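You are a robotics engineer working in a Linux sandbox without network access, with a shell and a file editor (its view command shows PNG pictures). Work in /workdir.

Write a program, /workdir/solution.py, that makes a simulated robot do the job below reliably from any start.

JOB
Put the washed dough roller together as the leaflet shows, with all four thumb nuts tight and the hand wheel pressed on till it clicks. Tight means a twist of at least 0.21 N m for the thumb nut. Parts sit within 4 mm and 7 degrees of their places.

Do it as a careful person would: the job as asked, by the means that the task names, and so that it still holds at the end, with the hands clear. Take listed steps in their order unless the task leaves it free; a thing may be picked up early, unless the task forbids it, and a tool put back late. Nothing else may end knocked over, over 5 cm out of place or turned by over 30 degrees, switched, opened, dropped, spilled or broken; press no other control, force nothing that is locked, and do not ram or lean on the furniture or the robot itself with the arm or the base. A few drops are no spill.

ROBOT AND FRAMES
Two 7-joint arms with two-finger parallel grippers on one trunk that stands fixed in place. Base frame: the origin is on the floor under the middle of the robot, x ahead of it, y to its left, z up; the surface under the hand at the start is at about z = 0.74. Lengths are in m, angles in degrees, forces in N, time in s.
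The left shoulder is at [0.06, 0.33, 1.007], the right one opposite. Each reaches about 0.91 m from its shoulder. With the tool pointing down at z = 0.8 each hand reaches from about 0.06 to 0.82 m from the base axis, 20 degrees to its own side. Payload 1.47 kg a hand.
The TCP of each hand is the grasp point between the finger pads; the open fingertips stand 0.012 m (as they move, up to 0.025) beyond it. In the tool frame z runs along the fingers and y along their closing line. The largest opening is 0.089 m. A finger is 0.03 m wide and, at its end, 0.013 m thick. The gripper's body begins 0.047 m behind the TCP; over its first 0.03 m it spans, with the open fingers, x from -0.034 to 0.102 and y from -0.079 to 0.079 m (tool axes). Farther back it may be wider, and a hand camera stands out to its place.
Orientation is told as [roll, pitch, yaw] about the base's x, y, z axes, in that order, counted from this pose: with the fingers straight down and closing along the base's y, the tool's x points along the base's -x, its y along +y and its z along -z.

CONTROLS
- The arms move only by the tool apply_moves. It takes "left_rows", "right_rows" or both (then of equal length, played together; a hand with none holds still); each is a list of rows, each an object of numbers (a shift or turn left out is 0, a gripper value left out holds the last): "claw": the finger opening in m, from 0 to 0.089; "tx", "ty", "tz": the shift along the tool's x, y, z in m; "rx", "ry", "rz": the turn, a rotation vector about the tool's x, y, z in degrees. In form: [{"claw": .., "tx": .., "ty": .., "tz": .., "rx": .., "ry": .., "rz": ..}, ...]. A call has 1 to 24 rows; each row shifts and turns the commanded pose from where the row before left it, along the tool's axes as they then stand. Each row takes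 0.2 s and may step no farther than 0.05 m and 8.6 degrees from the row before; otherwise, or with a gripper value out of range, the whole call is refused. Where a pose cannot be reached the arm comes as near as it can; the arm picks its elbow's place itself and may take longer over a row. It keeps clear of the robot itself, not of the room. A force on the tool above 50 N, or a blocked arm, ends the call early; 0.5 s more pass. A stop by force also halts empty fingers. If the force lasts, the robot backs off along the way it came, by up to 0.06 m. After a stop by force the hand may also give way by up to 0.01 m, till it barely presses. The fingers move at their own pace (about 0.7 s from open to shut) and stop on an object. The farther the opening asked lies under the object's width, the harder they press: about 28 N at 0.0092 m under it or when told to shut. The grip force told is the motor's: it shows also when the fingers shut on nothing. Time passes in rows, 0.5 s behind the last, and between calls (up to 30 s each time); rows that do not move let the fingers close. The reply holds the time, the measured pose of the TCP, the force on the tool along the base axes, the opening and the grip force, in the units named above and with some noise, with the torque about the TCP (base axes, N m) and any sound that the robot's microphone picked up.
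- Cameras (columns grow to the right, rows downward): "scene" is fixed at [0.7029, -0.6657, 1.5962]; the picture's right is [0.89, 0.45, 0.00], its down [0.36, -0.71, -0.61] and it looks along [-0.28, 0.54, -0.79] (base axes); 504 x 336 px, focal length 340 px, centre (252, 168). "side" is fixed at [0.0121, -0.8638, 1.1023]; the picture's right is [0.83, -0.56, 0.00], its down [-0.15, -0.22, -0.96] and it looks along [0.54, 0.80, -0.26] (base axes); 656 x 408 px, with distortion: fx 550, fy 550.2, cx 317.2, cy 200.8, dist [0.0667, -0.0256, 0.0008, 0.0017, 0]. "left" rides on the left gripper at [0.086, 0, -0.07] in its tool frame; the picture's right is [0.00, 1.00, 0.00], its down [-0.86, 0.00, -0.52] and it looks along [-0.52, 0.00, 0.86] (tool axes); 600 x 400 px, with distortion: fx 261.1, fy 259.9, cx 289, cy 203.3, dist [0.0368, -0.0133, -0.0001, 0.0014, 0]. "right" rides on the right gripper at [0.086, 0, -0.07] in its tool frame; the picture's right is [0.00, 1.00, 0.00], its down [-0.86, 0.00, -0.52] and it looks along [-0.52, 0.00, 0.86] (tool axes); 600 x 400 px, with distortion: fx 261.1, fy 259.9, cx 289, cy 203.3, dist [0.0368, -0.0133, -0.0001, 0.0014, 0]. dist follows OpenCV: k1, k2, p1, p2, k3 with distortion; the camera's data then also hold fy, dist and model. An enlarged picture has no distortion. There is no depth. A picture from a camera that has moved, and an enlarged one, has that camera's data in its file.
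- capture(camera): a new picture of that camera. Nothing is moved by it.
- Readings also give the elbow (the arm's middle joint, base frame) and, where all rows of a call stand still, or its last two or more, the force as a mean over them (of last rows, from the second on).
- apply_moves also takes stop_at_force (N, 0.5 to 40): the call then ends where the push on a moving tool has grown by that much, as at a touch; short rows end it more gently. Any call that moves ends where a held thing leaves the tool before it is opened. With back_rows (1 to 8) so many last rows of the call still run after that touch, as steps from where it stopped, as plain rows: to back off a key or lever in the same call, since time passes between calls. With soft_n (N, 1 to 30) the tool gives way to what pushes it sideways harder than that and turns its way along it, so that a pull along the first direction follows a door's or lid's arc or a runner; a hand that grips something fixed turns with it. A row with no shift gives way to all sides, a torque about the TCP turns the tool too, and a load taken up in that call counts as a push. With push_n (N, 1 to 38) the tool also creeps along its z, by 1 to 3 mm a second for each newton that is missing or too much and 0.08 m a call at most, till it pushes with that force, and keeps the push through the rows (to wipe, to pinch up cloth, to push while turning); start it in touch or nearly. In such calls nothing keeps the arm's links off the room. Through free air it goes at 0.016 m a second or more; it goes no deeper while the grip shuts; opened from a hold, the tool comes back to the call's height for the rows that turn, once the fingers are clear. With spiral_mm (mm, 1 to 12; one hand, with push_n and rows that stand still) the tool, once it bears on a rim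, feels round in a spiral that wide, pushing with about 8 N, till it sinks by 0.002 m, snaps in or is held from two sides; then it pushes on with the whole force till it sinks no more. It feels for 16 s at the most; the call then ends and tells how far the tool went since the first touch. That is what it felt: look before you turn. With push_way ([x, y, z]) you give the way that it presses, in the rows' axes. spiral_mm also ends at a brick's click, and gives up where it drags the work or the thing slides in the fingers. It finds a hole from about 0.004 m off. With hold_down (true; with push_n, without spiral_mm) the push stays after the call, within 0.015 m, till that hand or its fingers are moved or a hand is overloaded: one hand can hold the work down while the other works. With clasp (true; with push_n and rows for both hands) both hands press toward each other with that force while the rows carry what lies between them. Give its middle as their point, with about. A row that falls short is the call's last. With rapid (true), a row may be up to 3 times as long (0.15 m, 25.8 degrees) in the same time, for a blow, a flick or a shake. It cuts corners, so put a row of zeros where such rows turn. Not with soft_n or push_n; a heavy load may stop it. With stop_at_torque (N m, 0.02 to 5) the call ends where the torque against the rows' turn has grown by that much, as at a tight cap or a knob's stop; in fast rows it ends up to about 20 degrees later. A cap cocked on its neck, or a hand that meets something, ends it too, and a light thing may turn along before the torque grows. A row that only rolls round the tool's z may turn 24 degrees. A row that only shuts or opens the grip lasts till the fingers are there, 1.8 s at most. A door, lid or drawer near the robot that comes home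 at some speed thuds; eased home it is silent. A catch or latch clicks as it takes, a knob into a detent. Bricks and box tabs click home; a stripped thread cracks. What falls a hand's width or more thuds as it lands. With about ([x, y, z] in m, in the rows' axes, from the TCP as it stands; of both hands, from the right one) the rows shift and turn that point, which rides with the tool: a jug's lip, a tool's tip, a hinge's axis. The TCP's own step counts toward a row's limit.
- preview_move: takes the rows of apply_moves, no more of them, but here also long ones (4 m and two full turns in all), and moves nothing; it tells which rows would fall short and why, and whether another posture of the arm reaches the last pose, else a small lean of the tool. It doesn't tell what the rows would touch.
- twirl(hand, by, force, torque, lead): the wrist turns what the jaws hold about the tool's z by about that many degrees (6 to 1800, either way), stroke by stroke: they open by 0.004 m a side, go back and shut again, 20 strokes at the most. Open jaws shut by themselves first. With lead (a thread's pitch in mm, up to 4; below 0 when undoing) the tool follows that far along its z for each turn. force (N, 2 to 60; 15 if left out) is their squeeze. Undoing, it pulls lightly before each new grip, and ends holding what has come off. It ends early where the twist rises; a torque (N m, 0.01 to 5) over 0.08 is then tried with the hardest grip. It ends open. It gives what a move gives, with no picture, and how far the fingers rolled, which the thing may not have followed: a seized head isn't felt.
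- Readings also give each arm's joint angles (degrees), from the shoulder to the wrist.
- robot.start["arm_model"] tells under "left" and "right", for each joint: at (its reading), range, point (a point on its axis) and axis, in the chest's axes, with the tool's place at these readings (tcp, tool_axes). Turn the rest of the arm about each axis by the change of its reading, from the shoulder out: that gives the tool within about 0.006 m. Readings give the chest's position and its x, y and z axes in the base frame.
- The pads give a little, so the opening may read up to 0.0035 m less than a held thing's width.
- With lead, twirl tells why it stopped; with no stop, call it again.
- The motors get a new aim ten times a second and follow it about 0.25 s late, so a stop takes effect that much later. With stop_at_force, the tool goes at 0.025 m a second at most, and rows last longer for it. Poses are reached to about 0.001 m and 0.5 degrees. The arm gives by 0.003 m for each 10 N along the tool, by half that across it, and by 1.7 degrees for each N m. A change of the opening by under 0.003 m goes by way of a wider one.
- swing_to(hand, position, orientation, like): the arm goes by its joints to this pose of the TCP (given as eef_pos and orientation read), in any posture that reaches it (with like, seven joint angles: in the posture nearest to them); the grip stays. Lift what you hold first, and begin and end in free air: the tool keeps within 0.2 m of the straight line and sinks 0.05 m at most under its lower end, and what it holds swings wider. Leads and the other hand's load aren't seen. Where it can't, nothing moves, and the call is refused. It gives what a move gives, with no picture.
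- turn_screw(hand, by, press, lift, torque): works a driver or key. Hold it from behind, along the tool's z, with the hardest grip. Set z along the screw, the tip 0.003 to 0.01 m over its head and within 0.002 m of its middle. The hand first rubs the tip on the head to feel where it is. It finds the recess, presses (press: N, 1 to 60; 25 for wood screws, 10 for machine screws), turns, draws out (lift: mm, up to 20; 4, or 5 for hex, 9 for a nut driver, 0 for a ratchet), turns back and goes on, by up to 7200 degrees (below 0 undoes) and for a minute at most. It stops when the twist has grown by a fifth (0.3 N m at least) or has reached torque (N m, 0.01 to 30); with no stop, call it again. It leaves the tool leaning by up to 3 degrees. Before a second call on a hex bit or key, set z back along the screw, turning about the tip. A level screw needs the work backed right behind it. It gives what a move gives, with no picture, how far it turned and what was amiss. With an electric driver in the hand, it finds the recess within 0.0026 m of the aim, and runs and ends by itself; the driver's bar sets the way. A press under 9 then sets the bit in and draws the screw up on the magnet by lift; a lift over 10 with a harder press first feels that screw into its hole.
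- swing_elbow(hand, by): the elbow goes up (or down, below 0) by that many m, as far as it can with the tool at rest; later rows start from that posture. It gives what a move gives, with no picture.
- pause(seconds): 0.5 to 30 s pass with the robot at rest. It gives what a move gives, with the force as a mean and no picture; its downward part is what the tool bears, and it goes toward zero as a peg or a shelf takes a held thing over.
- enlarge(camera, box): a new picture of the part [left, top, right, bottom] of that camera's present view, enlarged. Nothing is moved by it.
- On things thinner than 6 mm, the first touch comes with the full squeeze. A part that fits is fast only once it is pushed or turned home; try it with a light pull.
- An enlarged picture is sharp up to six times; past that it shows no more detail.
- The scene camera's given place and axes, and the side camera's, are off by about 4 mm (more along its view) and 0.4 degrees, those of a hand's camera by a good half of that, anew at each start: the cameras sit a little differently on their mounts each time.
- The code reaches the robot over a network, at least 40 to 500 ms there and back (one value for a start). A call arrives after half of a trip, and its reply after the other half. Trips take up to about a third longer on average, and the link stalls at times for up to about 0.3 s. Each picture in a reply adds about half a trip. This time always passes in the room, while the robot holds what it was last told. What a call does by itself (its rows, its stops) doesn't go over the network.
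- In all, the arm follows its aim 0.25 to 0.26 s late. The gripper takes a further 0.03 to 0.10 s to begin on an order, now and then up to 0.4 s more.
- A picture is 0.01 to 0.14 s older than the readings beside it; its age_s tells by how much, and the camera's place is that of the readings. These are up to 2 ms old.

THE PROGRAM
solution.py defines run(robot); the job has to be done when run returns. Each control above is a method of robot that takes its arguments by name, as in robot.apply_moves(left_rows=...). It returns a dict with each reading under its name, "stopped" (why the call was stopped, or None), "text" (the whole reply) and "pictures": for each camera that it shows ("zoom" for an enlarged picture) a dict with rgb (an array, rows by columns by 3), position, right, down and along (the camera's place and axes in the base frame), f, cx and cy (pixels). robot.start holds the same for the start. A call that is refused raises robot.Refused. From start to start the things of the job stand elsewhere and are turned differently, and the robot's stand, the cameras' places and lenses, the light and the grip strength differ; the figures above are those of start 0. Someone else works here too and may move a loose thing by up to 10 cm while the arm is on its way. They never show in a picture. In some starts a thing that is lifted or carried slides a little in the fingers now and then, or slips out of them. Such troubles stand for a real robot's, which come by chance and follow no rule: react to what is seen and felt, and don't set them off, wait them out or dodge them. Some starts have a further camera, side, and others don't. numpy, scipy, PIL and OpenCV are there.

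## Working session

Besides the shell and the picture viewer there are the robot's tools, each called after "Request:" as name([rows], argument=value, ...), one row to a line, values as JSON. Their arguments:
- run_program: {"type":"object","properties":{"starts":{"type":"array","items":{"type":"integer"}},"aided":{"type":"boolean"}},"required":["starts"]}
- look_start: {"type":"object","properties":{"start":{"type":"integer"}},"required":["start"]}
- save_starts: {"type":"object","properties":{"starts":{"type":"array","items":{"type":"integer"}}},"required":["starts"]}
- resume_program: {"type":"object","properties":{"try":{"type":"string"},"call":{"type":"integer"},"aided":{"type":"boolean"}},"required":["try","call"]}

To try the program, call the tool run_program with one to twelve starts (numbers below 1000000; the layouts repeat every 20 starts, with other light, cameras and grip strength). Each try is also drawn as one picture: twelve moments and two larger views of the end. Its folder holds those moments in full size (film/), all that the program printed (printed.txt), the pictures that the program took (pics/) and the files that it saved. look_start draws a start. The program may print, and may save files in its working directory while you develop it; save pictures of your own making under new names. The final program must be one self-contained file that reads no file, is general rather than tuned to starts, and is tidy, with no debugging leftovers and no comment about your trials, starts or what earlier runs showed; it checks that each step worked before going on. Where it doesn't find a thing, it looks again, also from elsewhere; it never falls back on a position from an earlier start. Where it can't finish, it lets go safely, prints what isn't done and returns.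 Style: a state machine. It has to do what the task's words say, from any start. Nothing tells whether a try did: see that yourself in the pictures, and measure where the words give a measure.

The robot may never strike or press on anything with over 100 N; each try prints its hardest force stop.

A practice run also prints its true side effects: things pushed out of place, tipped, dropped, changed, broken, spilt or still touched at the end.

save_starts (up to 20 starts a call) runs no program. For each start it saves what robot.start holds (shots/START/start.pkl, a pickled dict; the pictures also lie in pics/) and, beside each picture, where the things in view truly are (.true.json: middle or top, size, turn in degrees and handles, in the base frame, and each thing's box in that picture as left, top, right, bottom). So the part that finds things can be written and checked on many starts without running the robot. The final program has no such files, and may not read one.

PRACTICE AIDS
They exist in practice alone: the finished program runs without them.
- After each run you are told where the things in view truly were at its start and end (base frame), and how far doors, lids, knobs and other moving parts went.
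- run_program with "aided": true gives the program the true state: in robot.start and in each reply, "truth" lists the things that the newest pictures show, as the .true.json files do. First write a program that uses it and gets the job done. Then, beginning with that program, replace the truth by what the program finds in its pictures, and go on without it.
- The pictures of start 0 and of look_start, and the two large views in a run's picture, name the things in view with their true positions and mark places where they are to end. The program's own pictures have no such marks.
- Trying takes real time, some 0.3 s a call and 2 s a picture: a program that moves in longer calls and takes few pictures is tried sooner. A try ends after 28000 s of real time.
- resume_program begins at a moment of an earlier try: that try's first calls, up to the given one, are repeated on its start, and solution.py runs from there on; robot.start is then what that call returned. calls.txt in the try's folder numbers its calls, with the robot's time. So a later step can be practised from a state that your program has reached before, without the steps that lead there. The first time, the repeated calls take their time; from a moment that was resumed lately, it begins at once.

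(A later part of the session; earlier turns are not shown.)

```bash
cd /workdir && wc -l src/*.py dev/*.py && cat src/00_head.py src/10_shapes.py src/11_parts.py
```

```text
   107 src/00_head.py
   130 src/10_shapes.py
   239 src/11_parts.py
   128 src/20_arm.py
   136 src/30_camera.py
   176 src/32_fit.py
   157 src/34_find.py
    65 src/36_relief.py
   180 src/40_scene.py
   129 src/45_plan.py
   416 src/50_job.py
  1857 dev/all.py
    46 dev/calib_try.py
    22 dev/collect.py
   152 dev/dims.py
    35 dev/lib0.py
    40 dev/lib1.py
    14 dev/mos.py
    35 dev/off.py
    13 dev/p1.py
    47 dev/p2.py
    27 dev/p3.py
    44 dev/p4.py
    29 dev/p5.py
    37 dev/proto_lib.py
    37 dev/rec.py
    93 dev/shim.py
     6 dev/stack.py
    10 dev/sub.py
    30 dev/t_block.py
    28 dev/t_cal.py
    18 dev/t_chart.py
    26 dev/t_find.py
    38 dev/t_leaf.py
    35 dev/t_plan.py
    13 dev/t_plan2.py
    16 dev/t_scene.py
     4 dev/t_show.py
    25 dev/t_small.py
    23 dev/t_z.py
    18 dev/tile.py
  4681 total
"""Assembles the dough roller with two arms, guided by the hand cameras and by touch."""
import collections
import enum
import functools
import itertools
from dataclasses import dataclass

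import cv2
import numpy as np
from scipy import ndimage
from scipy.spatial import ConvexHull
from scipy.spatial.transform import Rotation

X, Y, Z = np.eye(3)
SIGNS = (-1, 1)


# ------------------------------------------------------------------ poses (4 x 4 matrices)

def pose(place=(0, 0, 0), axes=None):
    result = np.eye(4)
    result[:3, 3] = place
    if axes is not None:
        result[:3, :3] = axes
    return result


def shift(x=0.0, y=0.0, z=0.0):
    return pose((x, y, z))


def rotation(vector):
    return cv2.Rodrigues(np.asarray(vector, float))[0]


def turn(axis, degrees):
    return pose(axes=rotation(axis * np.radians(degrees)))


def rotation_vector(axes):
    return Rotation.from_matrix(axes).as_rotvec()


def inverse(at):
    return pose(-at[:3, :3].T @ at[:3, 3], at[:3, :3].T)


def carry(at, points):
    return np.asarray(points) @ at[:3, :3].T + at[:3, 3]


def moved(at, by):
    return pose(by) @ at


def nudge(at, twist):
    """The pose shifted by twist[:3] and turned about its own origin by twist[3:], in base axes."""
    return pose(at[:3, 3] + twist[:3], rotation(twist[3:]) @ at[:3, :3])


def twist_between(start, end):
    return np.r_[end[:3, 3] - start[:3, 3], rotation_vector(end[:3, :3] @ start[:3, :3].T)]


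def apart(first, second):
    """Distance in m and angle in degrees between two poses."""
    twist = twist_between(first, second)
    return np.linalg.norm(twist[:3]), np.degrees(np.linalg.norm(twist[3:]))


def heading(at):
    return np.degrees(np.arctan2(at[1, 0], at[0, 0]))


def unit(vector):
    return vector / np.maximum(np.linalg.norm(vector, axis=-1, keepdims=True), 1e-12)


def turns(axis, step):
    return [turn(axis, degrees) for degrees in range(0, 360, step)]


def products(first, second):
    return [one @ other for one in first for other in second]


def wrapped(degrees):
    return (degrees + 180) % 360 - 180


POINTING_DOWN = turn(Y, 180)


def tool_pose(place, orientation):
    axes = Rotation.from_euler("xyz", orientation, degrees=True).as_matrix()
    return pose(place, axes) @ POINTING_DOWN


def upright_tool(place, yaw, lean=(0, 0, 0)):
    return pose(place, rotation(lean)) @ turn(Z, yaw) @ POINTING_DOWN


def lean_and_yaw(tool):
    """Splits a tool's orientation into a lean from the vertical (a rotation vector) and a yaw in degrees."""
    axis = np.array([tool[1, 2], -tool[0, 2], 0.0])
    lean = unit(axis) * np.arctan2(np.linalg.norm(axis), -tool[2, 2])
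    return lean, heading(rotation(-lean) @ -tool[:3, :3])


# ------------------------------------------------------------------ shapes

HOLE, RED, GREEN, YELLOW, BLUE, ORANGE, WOOD, PLAIN, BLACK = range(9)


class Solid:
    """A convex body: its corners, its planes (n . p + d <= 0 inside) and its edges."""

    def __init__(self, corners, colour=PLAIN):
        corners = np.array(corners, float)
        hull = ConvexHull(corners)
        self.colour = colour
        self.corners = corners[hull.vertices]
        _, first, face = np.unique(np.round(hull.equations, 5) + 0.0, axis=0,
                                   return_index=True, return_inverse=True)
        self.planes = hull.equations[first]
        self.edges = []
        for i, neighbours in enumerate(hull.neighbors):
            for k, j in enumerate(neighbours):
                if i < j and face[i] != face[j]:
                    start, end = corners[np.delete(hull.simplices[i], k)]
                    self.edges.append((start, end, self.planes[face[i], :3], self.planes[face[j], :3]))
        self.middle, self.half = (corners.min(0) + corners.max(0)) / 2, np.ptp(corners, axis=0) / 2
        self.radius = np.linalg.norm(corners - self.middle, axis=1).max()

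    def gap(self, points):
        """A lower bound on each point's distance from the body; below zero inside it."""
        return (points @ self.planes[:, :3].T + self.planes[:, 3]).max(-1)

    def skin(self, spacing):
        """Points spread over the surface."""
        axes = [middle + np.linspace(-half, half, 2 + int(2 * half / spacing))
                for middle, half in zip(self.middle, self.half)]
        grid = np.stack(np.meshgrid(*axes), -1).reshape(-1, 3)
        grid = grid[np.abs(self.gap(grid)) < spacing / 2]
        for _ in range(2):
            gaps = grid @ self.planes[:, :3].T + self.planes[:, 3]
            grid = grid - gaps.max(1)[:, None] * self.planes[gaps.argmax(1), :3]
        return np.vstack([grid, self.corners])

    def entry(self, eye, targets):
        """How far along each line from the eye to its target the body begins (inf if it is missed)."""
        ways, to_middle = targets - eye, self.middle - eye
        result = np.full(len(ways), np.inf)
        near = (ways @ to_middle) ** 2 > (to_middle @ to_middle - self.radius ** 2) * (ways * ways).sum(1)
        if near.any():
            rate = ways[near] @ self.planes[:, :3].T
            rate[np.abs(rate) < 1e-12] = 1e-12
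            crossing = -(self.planes[:, :3] @ eye + self.planes[:, 3]) / rate
            enter = np.where(rate < 0, crossing, -np.inf).max(1)
            leave = np.where(rate > 0, crossing, np.inf).min(1)
            result[near] = np.where((enter < leave) & (enter > 0), enter, np.inf)
        return result


def span(half):
    return -half, half


def box(xs, ys, zs, colour=PLAIN):
    return Solid(list(itertools.product(xs, ys, zs)), colour)


def prism(outline, top):
    return Solid([(x, y, z) for x, y in outline for z in (TABLE, top)])


def circle(axis, middle, radius, sides):
    angles = (np.arange(sides) + 0.5) * 2 * np.pi / sides
    first, second = np.roll(axis, 1), np.roll(axis, 2)
    return middle + radius * (np.outer(np.cos(angles), first) + np.outer(np.sin(angles), second))


def lathed(axis, profile, colour=PLAIN, through=(0, 0, 0)):
    """A convex body of revolution; the profile lists (place along the axis, radius)."""
    sides = 40 if max(radius for _, radius in profile) > 0.012 else 20
    return Solid(np.vstack([circle(axis, through + axis * along, radius, sides)
                            for along, radius in profile]), colour)


class Shape:
    """A thing made of solids, with points along its edges and round the mouths of its holes."""

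    def __init__(self, solids, holes=(), spacing=0.002):
        self.solids = solids
        self.corners = np.vstack([solid.corners for solid in solids])
        self.middle, self.half = (self.corners.min(0) + self.corners.max(0)) / 2, np.ptp(self.corners, axis=0) / 2
        self.holes, self.spacing = holes, spacing

    def edges(self):
        """For each point on an edge: its place, the edge's direction, the two faces' normals, and its colour."""
        rows, colours = [], []
        for solid in self.solids:
            own = []
            for start, end, first, second in solid.edges:
                count = max(1, round(np.linalg.norm(end - start) / self.spacing))
                for share in (np.arange(count) + 0.5) / count:
                    own.append((start + share * (end - start), unit(end - start), first, second))
            own = np.array(own)
            free = np.ones(len(own), bool)
            for other, (out, back) in itertools.product(self.solids, ((2, 3), (3, 2))):
                if other is not solid:
                    free &= other.gap(own[:, 0] + 2e-4 * own[:, out] - 1e-4 * own[:, back]) > 0
            rows.extend(own[free])
            colours += [solid.colour] * free.sum()
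        for axis, middle, radius in self.holes:
            for point in circle(np.abs(axis), np.array(middle), radius, 16):
                inward = unit(middle - point)
                rows.append((point, np.cross(axis, inward), axis, inward))
                colours.append(HOLE)
        return (*np.array(rows).transpose(1, 0, 2), np.array(colours))

    @property
    def points(self):
        return self.edges[0]

    def outline(self, eye):
        """The points, directions and colours of the contours and of the sharp edges that face the eye."""
        points, tangents, first, second, colours = self.edges
        toward, sharp = unit(eye - points), (first * second).sum(1) < 0.6
        first, second = (toward * first).sum(1), (toward * second).sum(1)
        shown = (first * second < 0) | (sharp & (first > 0) & (second > 0))
        shown &= (colours != HOLE) | (first > 0.2)
        return points[shown], tangents[shown], colours[shown]

    def entry(self, eye, targets):
        return np.min([solid.entry(eye, targets) for solid in self.solids], 0)


# ------------------------------------------------------------------ the hand

CAMERA_MOUNT = shift(0.0858, 0, -0.07) @ turn(Y, -31.1) @ turn(Z, 90)
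WIDEST = 0.089


def fingertip(opening):
    """How far the fingertips stand beyond the TCP: they swing on an arc."""
    return np.sqrt(0.055 ** 2 - (opening / 2 - 0.009) ** 2) - 0.030


@functools.lru_cache(maxsize=None)
def hand_shape(opening_mm):
    """The hand in the tool frame: two fingers, their two links, the housing, then the rest up to the wrist."""
    pad, tip = opening_mm / 2000, fingertip(opening_mm / 1000)
    solids = [box(span(0.015), (j * pad, j * (pad + 0.013)), (tip - 0.042, tip)) for j in SIGNS]
    link = [(pad, tip - 0.042), (pad + 0.016, tip - 0.042), (pad + 0.032, tip - 0.060),
            (pad + 0.026, tip - 0.070), (0.3 * pad + 0.012, -0.050)]
    solids += [Solid([(x, j * y, z) for x in span(0.014) for y, z in link]) for j in SIGNS]
    housing = [(i * x, j * 0.052, z) for i in SIGNS for j in SIGNS for x, z in ((0.026, -0.047), (0.039, -0.155))]
    camera = carry(CAMERA_MOUNT, list(itertools.product(span(0.014), span(0.014), (-0.026, 0.002))))
    strut = [(x, y, z + dz) for x, z in ((0.035, -0.125), (0.085, -0.092)) for y in span(0.006) for dz in span(0.006)]
    solids += [Solid(housing), box(span(0.008), span(0.087), (-0.095, -0.045)),
               box((-0.058, -0.030), span(0.018), (-0.123, -0.083)), Solid(camera), Solid(strut),
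               lathed(Z, [(-0.155, 0.048), (-0.19, 0.048), (-0.21, 0.075), (-0.31, 0.075)])]
    return Shape(solids)


def hand_at(opening):
    return hand_shape(round(1000 * opening))


@functools.lru_cache(maxsize=64)
def hand_skin(*hands):
    """Points on the fingers, and points on the rest, of a hand that goes through these openings."""
    fingers = [solid.skin(0.004) for hand in hands for solid in hand.solids[:2]]
    rest = [solid.skin(0.007) for hand in hands for solid in hand.solids[2:4]]
    rest += [solid.skin(0.007) for solid in hands[0].solids[4:-1]] + [hands[0].solids[-1].skin(0.016)]
    return np.vstack(fingers), np.vstack(rest)


# ------------------------------------------------------------------ the parts
# When a part is fitted, its x runs along the rollers, toward the hand wheel, and its z is up.

TABLE, BOARD_TOP = 0.740, 0.749
PLATE_TOP = 0.012
FRAME_X, ROD_Y, ROD_TOP = 0.085, 0.036, 0.162
PEG_X, PEG_Y, PEG_SHOULDER, PEG_TOP = 0.050, 0.054, 0.064, 0.074
FRAME_HEIGHT, SLOT_FLOOR, SLOT_HALF = 0.1226, 0.032, 0.009


def base_shape():
    solids = [box(span(0.110), span(0.070), (0, PLATE_TOP), RED)]
    for i, j in itertools.product(SIGNS, SIGNS):
        rod, peg = (i * FRAME_X, j * ROD_Y, 0), (i * PEG_X, j * PEG_Y, 0)
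        solids += [lathed(Z, [(PLATE_TOP, 0.004), (ROD_TOP - 0.005, 0.004), (ROD_TOP, 0.002)], through=rod),
                   lathed(Z, [(PLATE_TOP, 0.007), (PEG_SHOULDER, 0.007)], through=peg),
                   lathed(Z, [(PEG_SHOULDER, 0.0035), (PEG_TOP - 0.003, 0.0035), (PEG_TOP, 0.002)], through=peg)]
    return Shape(solids, spacing=0.004)


def frame_shape():
    cheek = [(SLOT_HALF, SLOT_FLOOR), (0.048, SLOT_FLOOR), (0.048, FRAME_HEIGHT),
             (SLOT_HALF + 0.004, FRAME_HEIGHT), (SLOT_HALF, FRAME_HEIGHT - 0.004)]
    solids = [box(span(0.010), span(0.048), (0, SLOT_FLOOR))]
    solids += [Solid([(x, j * y, z) for x in span(0.010) for y, z in cheek]) for j in SIGNS]
    return Shape(solids, [(Z, (0, j * ROD_Y, FRAME_HEIGHT), 0.005) for j in SIGNS], spacing=0.003)


def roller_shape(colour, with_stub):
    solids = [lathed(X, [(-0.068, 0.020), (0.068, 0.020)], colour)]
    solids += [lathed(X, [(i * 0.068, 0.008), (i * 0.097, 0.008)]) for i in SIGNS]
    if with_stub:
        solids.append(lathed(X, [(0.097, 0.006), (0.114, 0.006), (0.1175, 0.0035)]))
    return Shape(solids, spacing=0.003)


def block_shape(height, colour):
    half = height / 2
    core = [(x, j * y, k * z) for x in span(0.011) for j in SIGNS for k in SIGNS
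            for y, z in ((0.008, half - 0.0035), (0.0055, half))]
    flange = [(0.0136, half - 0.0033), (0.0128, half - 0.0033), (0.011, half - 0.0063)]
    flanges = [[(i * x, y, k * z) for x, z in flange for y in span(0.014) for k in SIGNS] for i in SIGNS]
    return Shape([Solid(corners, colour) for corners in (core, *flanges)], spacing=0.0015)


def feed_table_shape():
    solids = [box(span(0.066), span(0.029), (0, 0.009), GREEN)]
    solids += [box((i * 0.060, i * 0.066), span(0.029), (0.009, 0.0255), GREEN) for i in SIGNS]
    return Shape(solids, [(Z, (i * PEG_X, 0, 0.009), 0.0045) for i in SIGNS], spacing=0.003)


def bar_shape():
    return Shape([box(span(0.010), span(0.048), span(0.005))],
                 [(k * Z, (0, j * ROD_Y, k * 0.005), 0.005) for j in SIGNS for k in SIGNS])


def nut_shape():
    return Shape([lathed(Z, [(0.004, 0.015), (0.015, 0.015)], BLACK), lathed(Z, [(0, 0.009), (0.004, 0.009)], BLACK)],
                 [(Z, (0, 0, 0.015), 0.004), (-Z, (0, 0, 0), 0.004)])


def wheel_shape():
    return Shape([lathed(X, [(-0.0062, 0.026), (0.007, 0.026)], BLACK),
                  lathed(X, [(-0.0183, 0.011), (-0.0062, 0.011)], BLACK),
                  lathed(X, [(0.007, 0.0055), (0.031, 0.0055), (0.033, 0.004)], RED, through=(0, 0, 0.017))])


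@dataclass(eq=False)
class Grip:
    """The tool's pose on a part, the width between the pads, and how little this grip is liked."""
    at: np.ndarray
    width: float
    cost: float = 0.0

    @functools.lru_cache(maxsize=4096)
    def fouls(self, shape, opening):
        """Whether the hand, opened that far, would be in the way of the part itself."""
        points = carry(inverse(self.at), shape.points)
        return any(solid.gap(points).min() < 0.001 for solid in hand_at(opening).solids[:6])


def pinch(middle, across, width, depths, tilts, cost=0.0, down=-Z):
    """Grips that close along `across`, tilted from `down`, with the fingertips some depth past `middle`."""
    grips = []
    for (rank, depth), tilt, side in itertools.product(enumerate(depths), tilts, SIGNS):
        along = rotation(across * np.radians(tilt)) @ down
        axes = np.array([np.cross(side * across, along), side * across, along]).T
        at = pose(np.array(middle) + (depth - fingertip(width)) * along, axes)
        grips.append(Grip(at, width, cost + 0.6 * rank + min(abs(tilt), 60) / 40))
    return grips


@dataclass(eq=False)
class Kind:
    """A kind of part: the turns that leave it the same, the ways it can lie (the usual one first), its grips.

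    Small parts are found as a patch of their colour, of radius `patch`; the others by their outline.
    """
    name: str
    shape: Shape
    symmetries: list
    rests: list
    grips: list
    patch: float = 0.0

    def core(self):
        """The middle of what has the part's main colour."""
        solids = self.shape.solids
        return Shape([solid for solid in solids if solid.colour == solids[0].colour]).middle

    def bulk(self):
        """The room that the part may take up while it is not known which way it faces."""
        middle, half = self.core, self.shape.half
        radius = np.linalg.norm((self.shape.corners - middle)[:, :2], axis=1).max() + 0.002
        return Shape([lathed(Z, [(-half[2], radius), (half[2] + 0.003, radius)], through=middle)])

    def orientations(self):
        """Two batches of orientations, unlike in looks, to start a fit from: those of rest, then all others."""
        alike = [UPRIGHT] if self is WHEEL else self.symmetries
        anyhow = [pose(axes=axes) for axes in Rotation.random(2500, random_state=0).as_matrix()]
        batches, taken = [], np.zeros((1, 16))
        for batch in (products(turns(Z, 30), self.rests), anyhow):
            batches.append([])
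            for turned in batch:
                if (taken @ turned.ravel()).max() < 2 + 2 * np.cos(np.radians(26)):
                    batches[-1].append(turned)
                    taken = np.vstack([taken, *((turned @ same).ravel() for same in alike)])
        return batches


SLIGHT, STEEP = (0, -10, 10, -20, 20), (0, -10, 10, -20, 20, -30, 30, -45, 45, -60, 60)
ASLANT = (-30, 30, -45, 45, -60, 60)
UPRIGHT, ON_SIDE, ON_END, OVERTURNED = np.eye(4), turn(X, 90), turn(Y, -90), turn(X, 180)
HALF_TURNS = turns(Z, 180)
FLIPS = products(HALF_TURNS, turns(X, 180))
ROLLER_GRIPS = [grip for x in (0, -0.012, 0.012, -0.024, 0.024)
                for grip in pinch((x, 0, 0), Y, 0.040, (0.014, 0.009), SLIGHT, cost=abs(x) * 50)]


def block_kind(name, height, colour):
    """A bearing block; the costlier grips serve to take it up where it lies on its side or end."""
    grips = pinch(0 * Z, X, 0.028, (0.004, 0.001, -0.002), STEEP) + pinch(0 * Z, Y, 0.028, (0.003, 0.0), STEEP, 1.0)
    for across, width, down in ((X, 0.028, Y), (Y, 0.028, X), (Z, height, X), (Z, height, Y)):
        grips += pinch(0 * Z, across, width, (0.003,), (0, 15), 1.5, down)
    return Kind(name, block_shape(height, colour), FLIPS, [UPRIGHT, ON_SIDE, ON_END], grips, 0.014)


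BASE = Kind("base", base_shape(), HALF_TURNS, [UPRIGHT], [])
FRAME = Kind("side frame", frame_shape(), HALF_TURNS, [UPRIGHT, ON_END, ON_SIDE],
             pinch((0, 0.025, 0.095), X, 0.020, (0.010, 0.002), STEEP)
             + pinch((0, 0.0285, 0.085), Y, 0.039, (0.001, -0.003), ASLANT, cost=2.0))
STEEL_ROLLER = Kind("steel roller", roller_shape(PLAIN, True), turns(X, 15), [UPRIGHT], ROLLER_GRIPS)
WOODEN_ROLLER = Kind("wooden roller", roller_shape(ORANGE, False), products(HALF_TURNS, turns(X, 15)), [UPRIGHT],
                     ROLLER_GRIPS)
GAP_BLOCK = block_kind("gap block", 0.032, YELLOW)
TOP_BLOCK = block_kind("top block", 0.026, BLUE)
FEED_TABLE = Kind("feed table", feed_table_shape(), HALF_TURNS, [UPRIGHT, ON_SIDE, OVERTURNED],
                  [grip for y in (-0.014, 0.014, -0.019, 0.019)
                   for grip in pinch((0.063, y, 0.018), X, 0.006, (0.005, 0.002), STEEP, cost=abs(y) * 50)]
                  + pinch((0, 0, 0.0045), Y, 0.058, (0.002,), SLIGHT, cost=1.5))
BAR = Kind("top bar", bar_shape(), FLIPS, [UPRIGHT, ON_END], pinch((0, 0, 0), X, 0.020, (0.003, 0.001), STEEP))
NUT = Kind("thumb nut", nut_shape(), turns(Z, 15), [UPRIGHT, OVERTURNED, ON_SIDE],
           pinch((0, 0, 0.0095), Y, 0.030, (0.006, 0.004), (0,))
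           + pinch((0, 0, 0.0095), Y, 0.030, (0.003, 0.0), (10, 20, 30, 45), cost=1.0), 0.015)
WHEEL = Kind("hand wheel", wheel_shape(), turns(X, 15), [UPRIGHT, ON_END],
             pinch((0.009, 0, 0), Y, 0.052, (0.011, 0.008), STEEP) + pinch((0.003, 0, 0), Y, 0.052, (0.007,), STEEP), 0.022)


@dataclass(eq=False)
class Step:
    """A part's seat on the base, and the way out of it.

    Coming in along that way, the part first meets something at `entry` and slides on easily up to `short`.
    """
    kind: Kind
    seat: np.ndarray
    entry: float
    short: float = 0.0
    out: tuple = (0, 0, 1)


THREAD_LENGTH, THREAD_PITCH = 0.0075, 0.00125
LEAFLET = [
    *(Step(FRAME, shift(i * FRAME_X, 0, 0.014), 0.148) for i in SIGNS),
    Step(STEEL_ROLLER, shift(0, 0, 0.054), 0.091),
    *(Step(GAP_BLOCK, shift(i * FRAME_X, 0, 0.078), 0.075) for i in SIGNS),
    *(Step(FEED_TABLE, shift(0, j * PEG_Y, PEG_SHOULDER), 0.010) for j in SIGNS),
    Step(WOODEN_ROLLER, shift(0, 0, 0.1015), 0.043),
    *(Step(TOP_BLOCK, shift(i * FRAME_X, 0, 0.122), 0.028) for i in SIGNS),
    *(Step(BAR, shift(i * FRAME_X, 0, 0.142), 0.025) for i in SIGNS),
    *(Step(NUT, shift(i * FRAME_X, j * ROD_Y, 0.147), 0.015, THREAD_LENGTH) for i in SIGNS for j in SIGNS),
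    Step(WHEEL, shift(0.1155, 0, 0.054), 0.021, 0.005, (1, 0, 0)),
]
```

```bash
cd /workdir && cat src/20_arm.py src/45_plan.py
```

```text
# ------------------------------------------------------------------ arms

class Trouble(Exception):
    """A step did not work out; the state machine decides what follows."""


class Dropped(Trouble):
    """The held part has left the fingers."""


class Arm:
    """One arm: where it is, where it can go, and the calls that move it."""

    def __init__(self, robot, side):
        self.robot, self.side = robot, side
        self.sign = 1 if side == "left" else -1
        model = robot.start["arm_model"][side]
        points, tcp, along = np.array(model["point"]), np.array(model["tcp"]), np.array(model["tool_axes"][2])
        self.shoulder = points[1] + robot.start["chest position"]
        self.length = np.linalg.norm(points[3] - points[1]) + np.linalg.norm(points[4] - points[3])
        self.wrist_behind = (tcp - points[5]) @ along
        self.wrist_aside = np.linalg.norm(tcp - points[5] - self.wrist_behind * along)
        self.shunned, self.heard = [], ""
        self.read(robot.start)
        self.camera = Camera(self)

    def read(self, reply):
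        self.reply = reply
        self.heard += reply.get("heard") or ""
        self.now = tool_pose(reply[self.side + "_eef_pos"], reply[self.side + "_orientation"])
        self.width = reply[self.side + "_width"]
        self.force = np.array(reply.get(self.side + "_mean force", reply[self.side + "_wrist_force"]))
        self.torque = np.array(reply[self.side + "_ft_torque"])
        self.roll = self.sign * reply[self.side + "_joint angles"][6]

    def bearing(self, tool):
        return np.degrees(np.arctan2(tool[1, 3] - self.shoulder[1], tool[0, 3] - self.shoulder[0]))

    def roll_for(self, tool):
        """About where the last joint stands at this pose, in degrees from its middle, counted like a yaw."""
        return wrapped(lean_and_yaw(tool)[1] - self.bearing(tool) - 180)

    def slack(self, tool):
        """How much longer the arm is than this pose needs."""
        to_hand = tool[:3, 3] - self.wrist_behind * tool[:3, 2] - self.shoulder
        along = to_hand @ tool[:3, 2]
        stretch = np.hypot(np.linalg.norm(to_hand - along * tool[:3, 2]) - self.wrist_aside, along)
        return min(self.length - stretch, stretch - 0.12)

    def strain(self, tool):
        """How little the arm likes this pose; infinite if it is out of reach or has failed before."""
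        slack = self.slack(tool)
        roll = abs(self.roll_for(tool)) if slack > 0.012 else np.inf
        if roll > 145 or any((np.array(apart(tool, other)) < (0.012, 12)).all() for other in self.shunned):
            return np.inf
        return (roll / 145) ** 4 + max(0.0, 0.05 - slack) * 30

    def pulled_in(self, tool):
        """The pose, drawn level toward the shoulder as far as it takes to reach it."""
        way = (self.shoulder - tool[:3, 3]) * (1, 1, 0)
        for _ in range(60):
            if self.slack(tool) > 0.01 or way @ way < 0.1:
                break
            tool = moved(tool, 0.005 * unit(way))
        return tool

    def between(self, start, goal, step, degrees=8.0):
        """Poses from start to goal, turning the way round that the last joint allows."""
        (lean, yaw), (goal_lean, goal_yaw) = lean_and_yaw(start), lean_and_yaw(goal)
        roll = self.roll_for(start)
        if apart(start, self.now)[1] < 5:
            roll = self.roll + wrapped(roll - self.roll)
        spin = wrapped(goal_yaw - yaw)
        if abs(spin) > 10:
            spin = self.roll_for(goal) - roll + self.bearing(goal) - self.bearing(start)
        way = goal[:3, 3] - start[:3, 3]
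        angle = np.hypot(spin, np.degrees(np.linalg.norm(goal_lean - lean)))
        count = max(1, int(np.ceil(max(np.linalg.norm(way) / step, angle / degrees) - 1e-6)))
        return [upright_tool(start[:3, 3] + share * way, yaw + share * spin, lean + share * (goal_lean - lean))
                for share in np.arange(1, count + 1) / count]

    def rows_through(self, goals, step, degrees=8.0):
        poses = [self.now]
        for goal in goals:
            poses += self.between(poses[-1], goal, step, degrees)
        changes = [inverse(first) @ second for first, second in zip(poses, poses[1:])]
        return [dict(zip(("tx", "ty", "tz", "rx", "ry", "rz"),
                         np.r_[change[:3, 3], np.degrees(rotation_vector(change[:3, :3]))].tolist()))
                for change in changes]

    def can_reach(self, *goals):
        """Asks the robot whether the hand can come down to each of the goals in turn."""
        poses = []
        for goal in goals:
            over = self.pulled_in(moved(goal, (TABLE + 0.24 - goal[2, 3]) * Z))
            poses += [over, goal, over]
        rows = self.rows_through(poses[:-1], 0.4, 90)
        return "fall short" not in self.robot.preview_move(**{self.side + "_rows": rows})["text"]

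    def play(self, rows, **options):
        """Sends rows; returns why they were stopped, or None."""
        for first in range(0, len(rows), 24):
            self.read(self.robot.apply_moves(**{self.side + "_rows": rows[first:first + 24]}, **options))
            if self.reply["stopped"]:
                break
        return self.reply["stopped"]

    def move(self, *goals, step=0.04, claw=None, **options):
        """Goes through the goals in straight lines and comes to rest; returns why it was stopped, or None."""
        rows = self.rows_through(goals, step)
        if claw is not None:
            rows[0]["claw"] = float(claw)
        return self.play(rows + [{"tx": 0.0}] * 2, **options)

    def settle(self, goal, within=0.0006):
        """Corrects the aim until the measured pose is the goal."""
        for _ in range(4):
            distance, angle = apart(self.now, goal)
            if distance < within and angle < 0.4:
                break
            gain = 1.0 if distance > 0.0015 else 0.7
            if self.move(nudge(self.now, gain * twist_between(self.now, goal))):
                break

    def fingers(self, opening):
        self.play([{"claw": float(opening)}])


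# ------------------------------------------------------------------ planning

PICK_ROOM, RELEASE_ROOM = (0.018, 0.011, 0.006), (0.009, 0.005)


@dataclass(eq=False)
class Spot:
    """A pose that a part is taken from or brought to, and where, from there, it waits on the way."""
    at: np.ndarray
    waiting: np.ndarray
    step: Step = None


@dataclass
class Stance:
    """How a hand stands at a spot, and how far its fingers open there."""
    cost: float = np.inf
    tool: np.ndarray = None
    opening: float = 0.0


@dataclass
class Plan:
    cost: float = np.inf
    arm: Arm = None
    grip: Grip = None
    pick: Stance = None
    goal: Spot = None


def on_table(at):
    return Spot(at, 0.055 * Z)


def seat_of(step, base):
    """The step's spot; the part waits before its entry, and higher than the rods."""
    waiting = (step.entry + 0.008) * np.array(step.out, float)
    waiting[2] = ROD_TOP + 0.014 - carry(step.seat, step.kind.shape.corners)[:, 2].min()
    return Spot(base.at @ step.seat, base.at[:3, :3] @ waiting, step)


class Planner:
    """Chooses arm, grip and stances for one part; the hand may stay short of its stance by `give`."""

    def __init__(self, arms, scene, part, give=0.0):
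        self.arms, self.scene, self.kind, self.give = arms, scene, part.kind, give
        self.relief, self.stances = scene.relief(part), {}

    def stance(self, arm, spot, grip, rooms):
        key = arm, spot, grip, rooms
        if key not in self.stances:
            options, best = [], Stance()
            for same in self.kind.symmetries:
                tool = spot.at @ same @ grip.at
                if tool[2, 2] < -0.47 and abs(tool[2, 1]) < 0.52:
                    lean = np.degrees(np.arccos(min(-tool[2, 2], 1))) / 40 + 3 * abs(tool[2, 1])
                    options.append((lean + max(arm.strain(tool), arm.strain(moved(tool, spot.waiting))), tool))
            for (cost, tool), (rank, room) in itertools.product(sorted(options, key=lambda o: o[0]), enumerate(rooms)):
                cost, opening = cost + 0.4 * rank, grip.width + room
                if cost < best.cost and not grip.fouls(self.kind.shape, opening):
                    cost += self.relief.tightness(moved(tool, self.give * Z), grip.width, opening)
                    best = Stance(cost, tool, opening) if cost < best.cost else best
            self.stances[key] = best
        return self.stances[key]

    def direct(self, origin, goals):
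        """The best way to bring the part to a goal in one grip; `goals` gives the cost that follows each."""
        best, least = Plan(), min(goals.values(), default=np.inf)
        for grip, arm in itertools.product(sorted(self.kind.grips, key=lambda grip: grip.cost), self.arms):
            if grip.cost + least >= best.cost:
                break
            pick = self.stance(arm, origin, grip, PICK_ROOM)
            for goal, onward in goals.items():
                cost = grip.cost + pick.cost + onward
                if cost < best.cost:
                    cost += self.stance(arm, goal, grip, RELEASE_ROOM).cost
                    best = Plan(cost, arm, grip, pick, goal) if cost < best.cost else best
        return best

    def lay_bys(self):
        """Spots on open ground where the part can be set down."""
        shape, spots = self.kind.shape, []
        for place in self.scene.clearings(self.arms, np.linalg.norm(shape.half)):
            for turned in products(turns(Z, 45), self.kind.rests):
                at = self.relief.rested(shape, moved(turned, np.r_[place, TABLE] - carry(turned, shape.middle)))
                points = carry(at, shape.points)
                level = abs(points[:, 2].min() - TABLE - self.relief.lift(np.r_[place, TABLE][None])) < 0.001
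                new = all(max(apart(at @ same, spot.at)) > 0.05 for spot in spots[-24:] for same in self.kind.symmetries)
                if level and new and self.relief.lift(points, 0.009) < 0.001 and points[:, 0].min() > self.scene.front:
                    spots.append(on_table(at))
        return spots

    def plan(self, origin, seats):
        """Straight to a seat if that goes well enough; else by way of lay-bys, to change the grip or the hand."""
        goals, spots = dict.fromkeys(seats, 0.0), []
        best = self.direct(origin, goals)
        for bearable in (9, 18):
            if best.cost > bearable:
                spots = spots or self.lay_bys()
                goals = {spot: 3 + self.direct(spot, goals).cost for spot in spots}
                best = min(best, self.direct(origin, goals), key=lambda plan: plan.cost)
        return best


def vantages(arm, thing, scene, count, avoid=()):
    """Tool poses from which the hand camera has a good look at the thing, each from another side."""
    relief, blockers = scene.relief(), scene.bodies(thing)
    probes = carry(thing.at, thing.kind.shape.points[::len(thing.kind.shape.points) // 30])
    hand = hand_skin(hand_at(arm.width))[1][::4]
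    options = []
    for off, ahead, aside in itertools.product(range(-120, 121, 40), (25, 6), (-26, -13, 0, 13, 26)):
        tool = looking_at(thing.middle, arm.bearing(thing.at) + 180 + off, 0.29, 0, ahead, aside)
        if arm.strain(tool) < np.inf and relief.lift(carry(tool, hand), 0.02) < -0.02:
            eye = carry(tool, CAMERA_MOUNT[:3, 3])
            way = unit(thing.middle - eye)
            hidden = 1 - in_sight(eye, probes, blockers).mean()
            options.append((4 * hidden + 3 * (1 + way[2]) + 0.3 * arm.strain(tool), tool, way))
    chosen, ways, last = [], [unit(thing.middle - view.eye[:3, 3]) for view in avoid], arm.now
    for _ in range(count if options else 0):
        def cost(option):
            angle = min([np.degrees(np.arccos(min(option[2] @ other, 1))) for other in ways] + [32])
            trip = np.linalg.norm(option[1][:3, 3] - last[:3, 3]) + abs(arm.roll_for(option[1]) - arm.roll_for(last)) / 250
            return option[0] + trip - angle / 12
        _, last, way = min(options, key=cost)
        chosen.append(last)
        ways.append(way)
    return chosen
```

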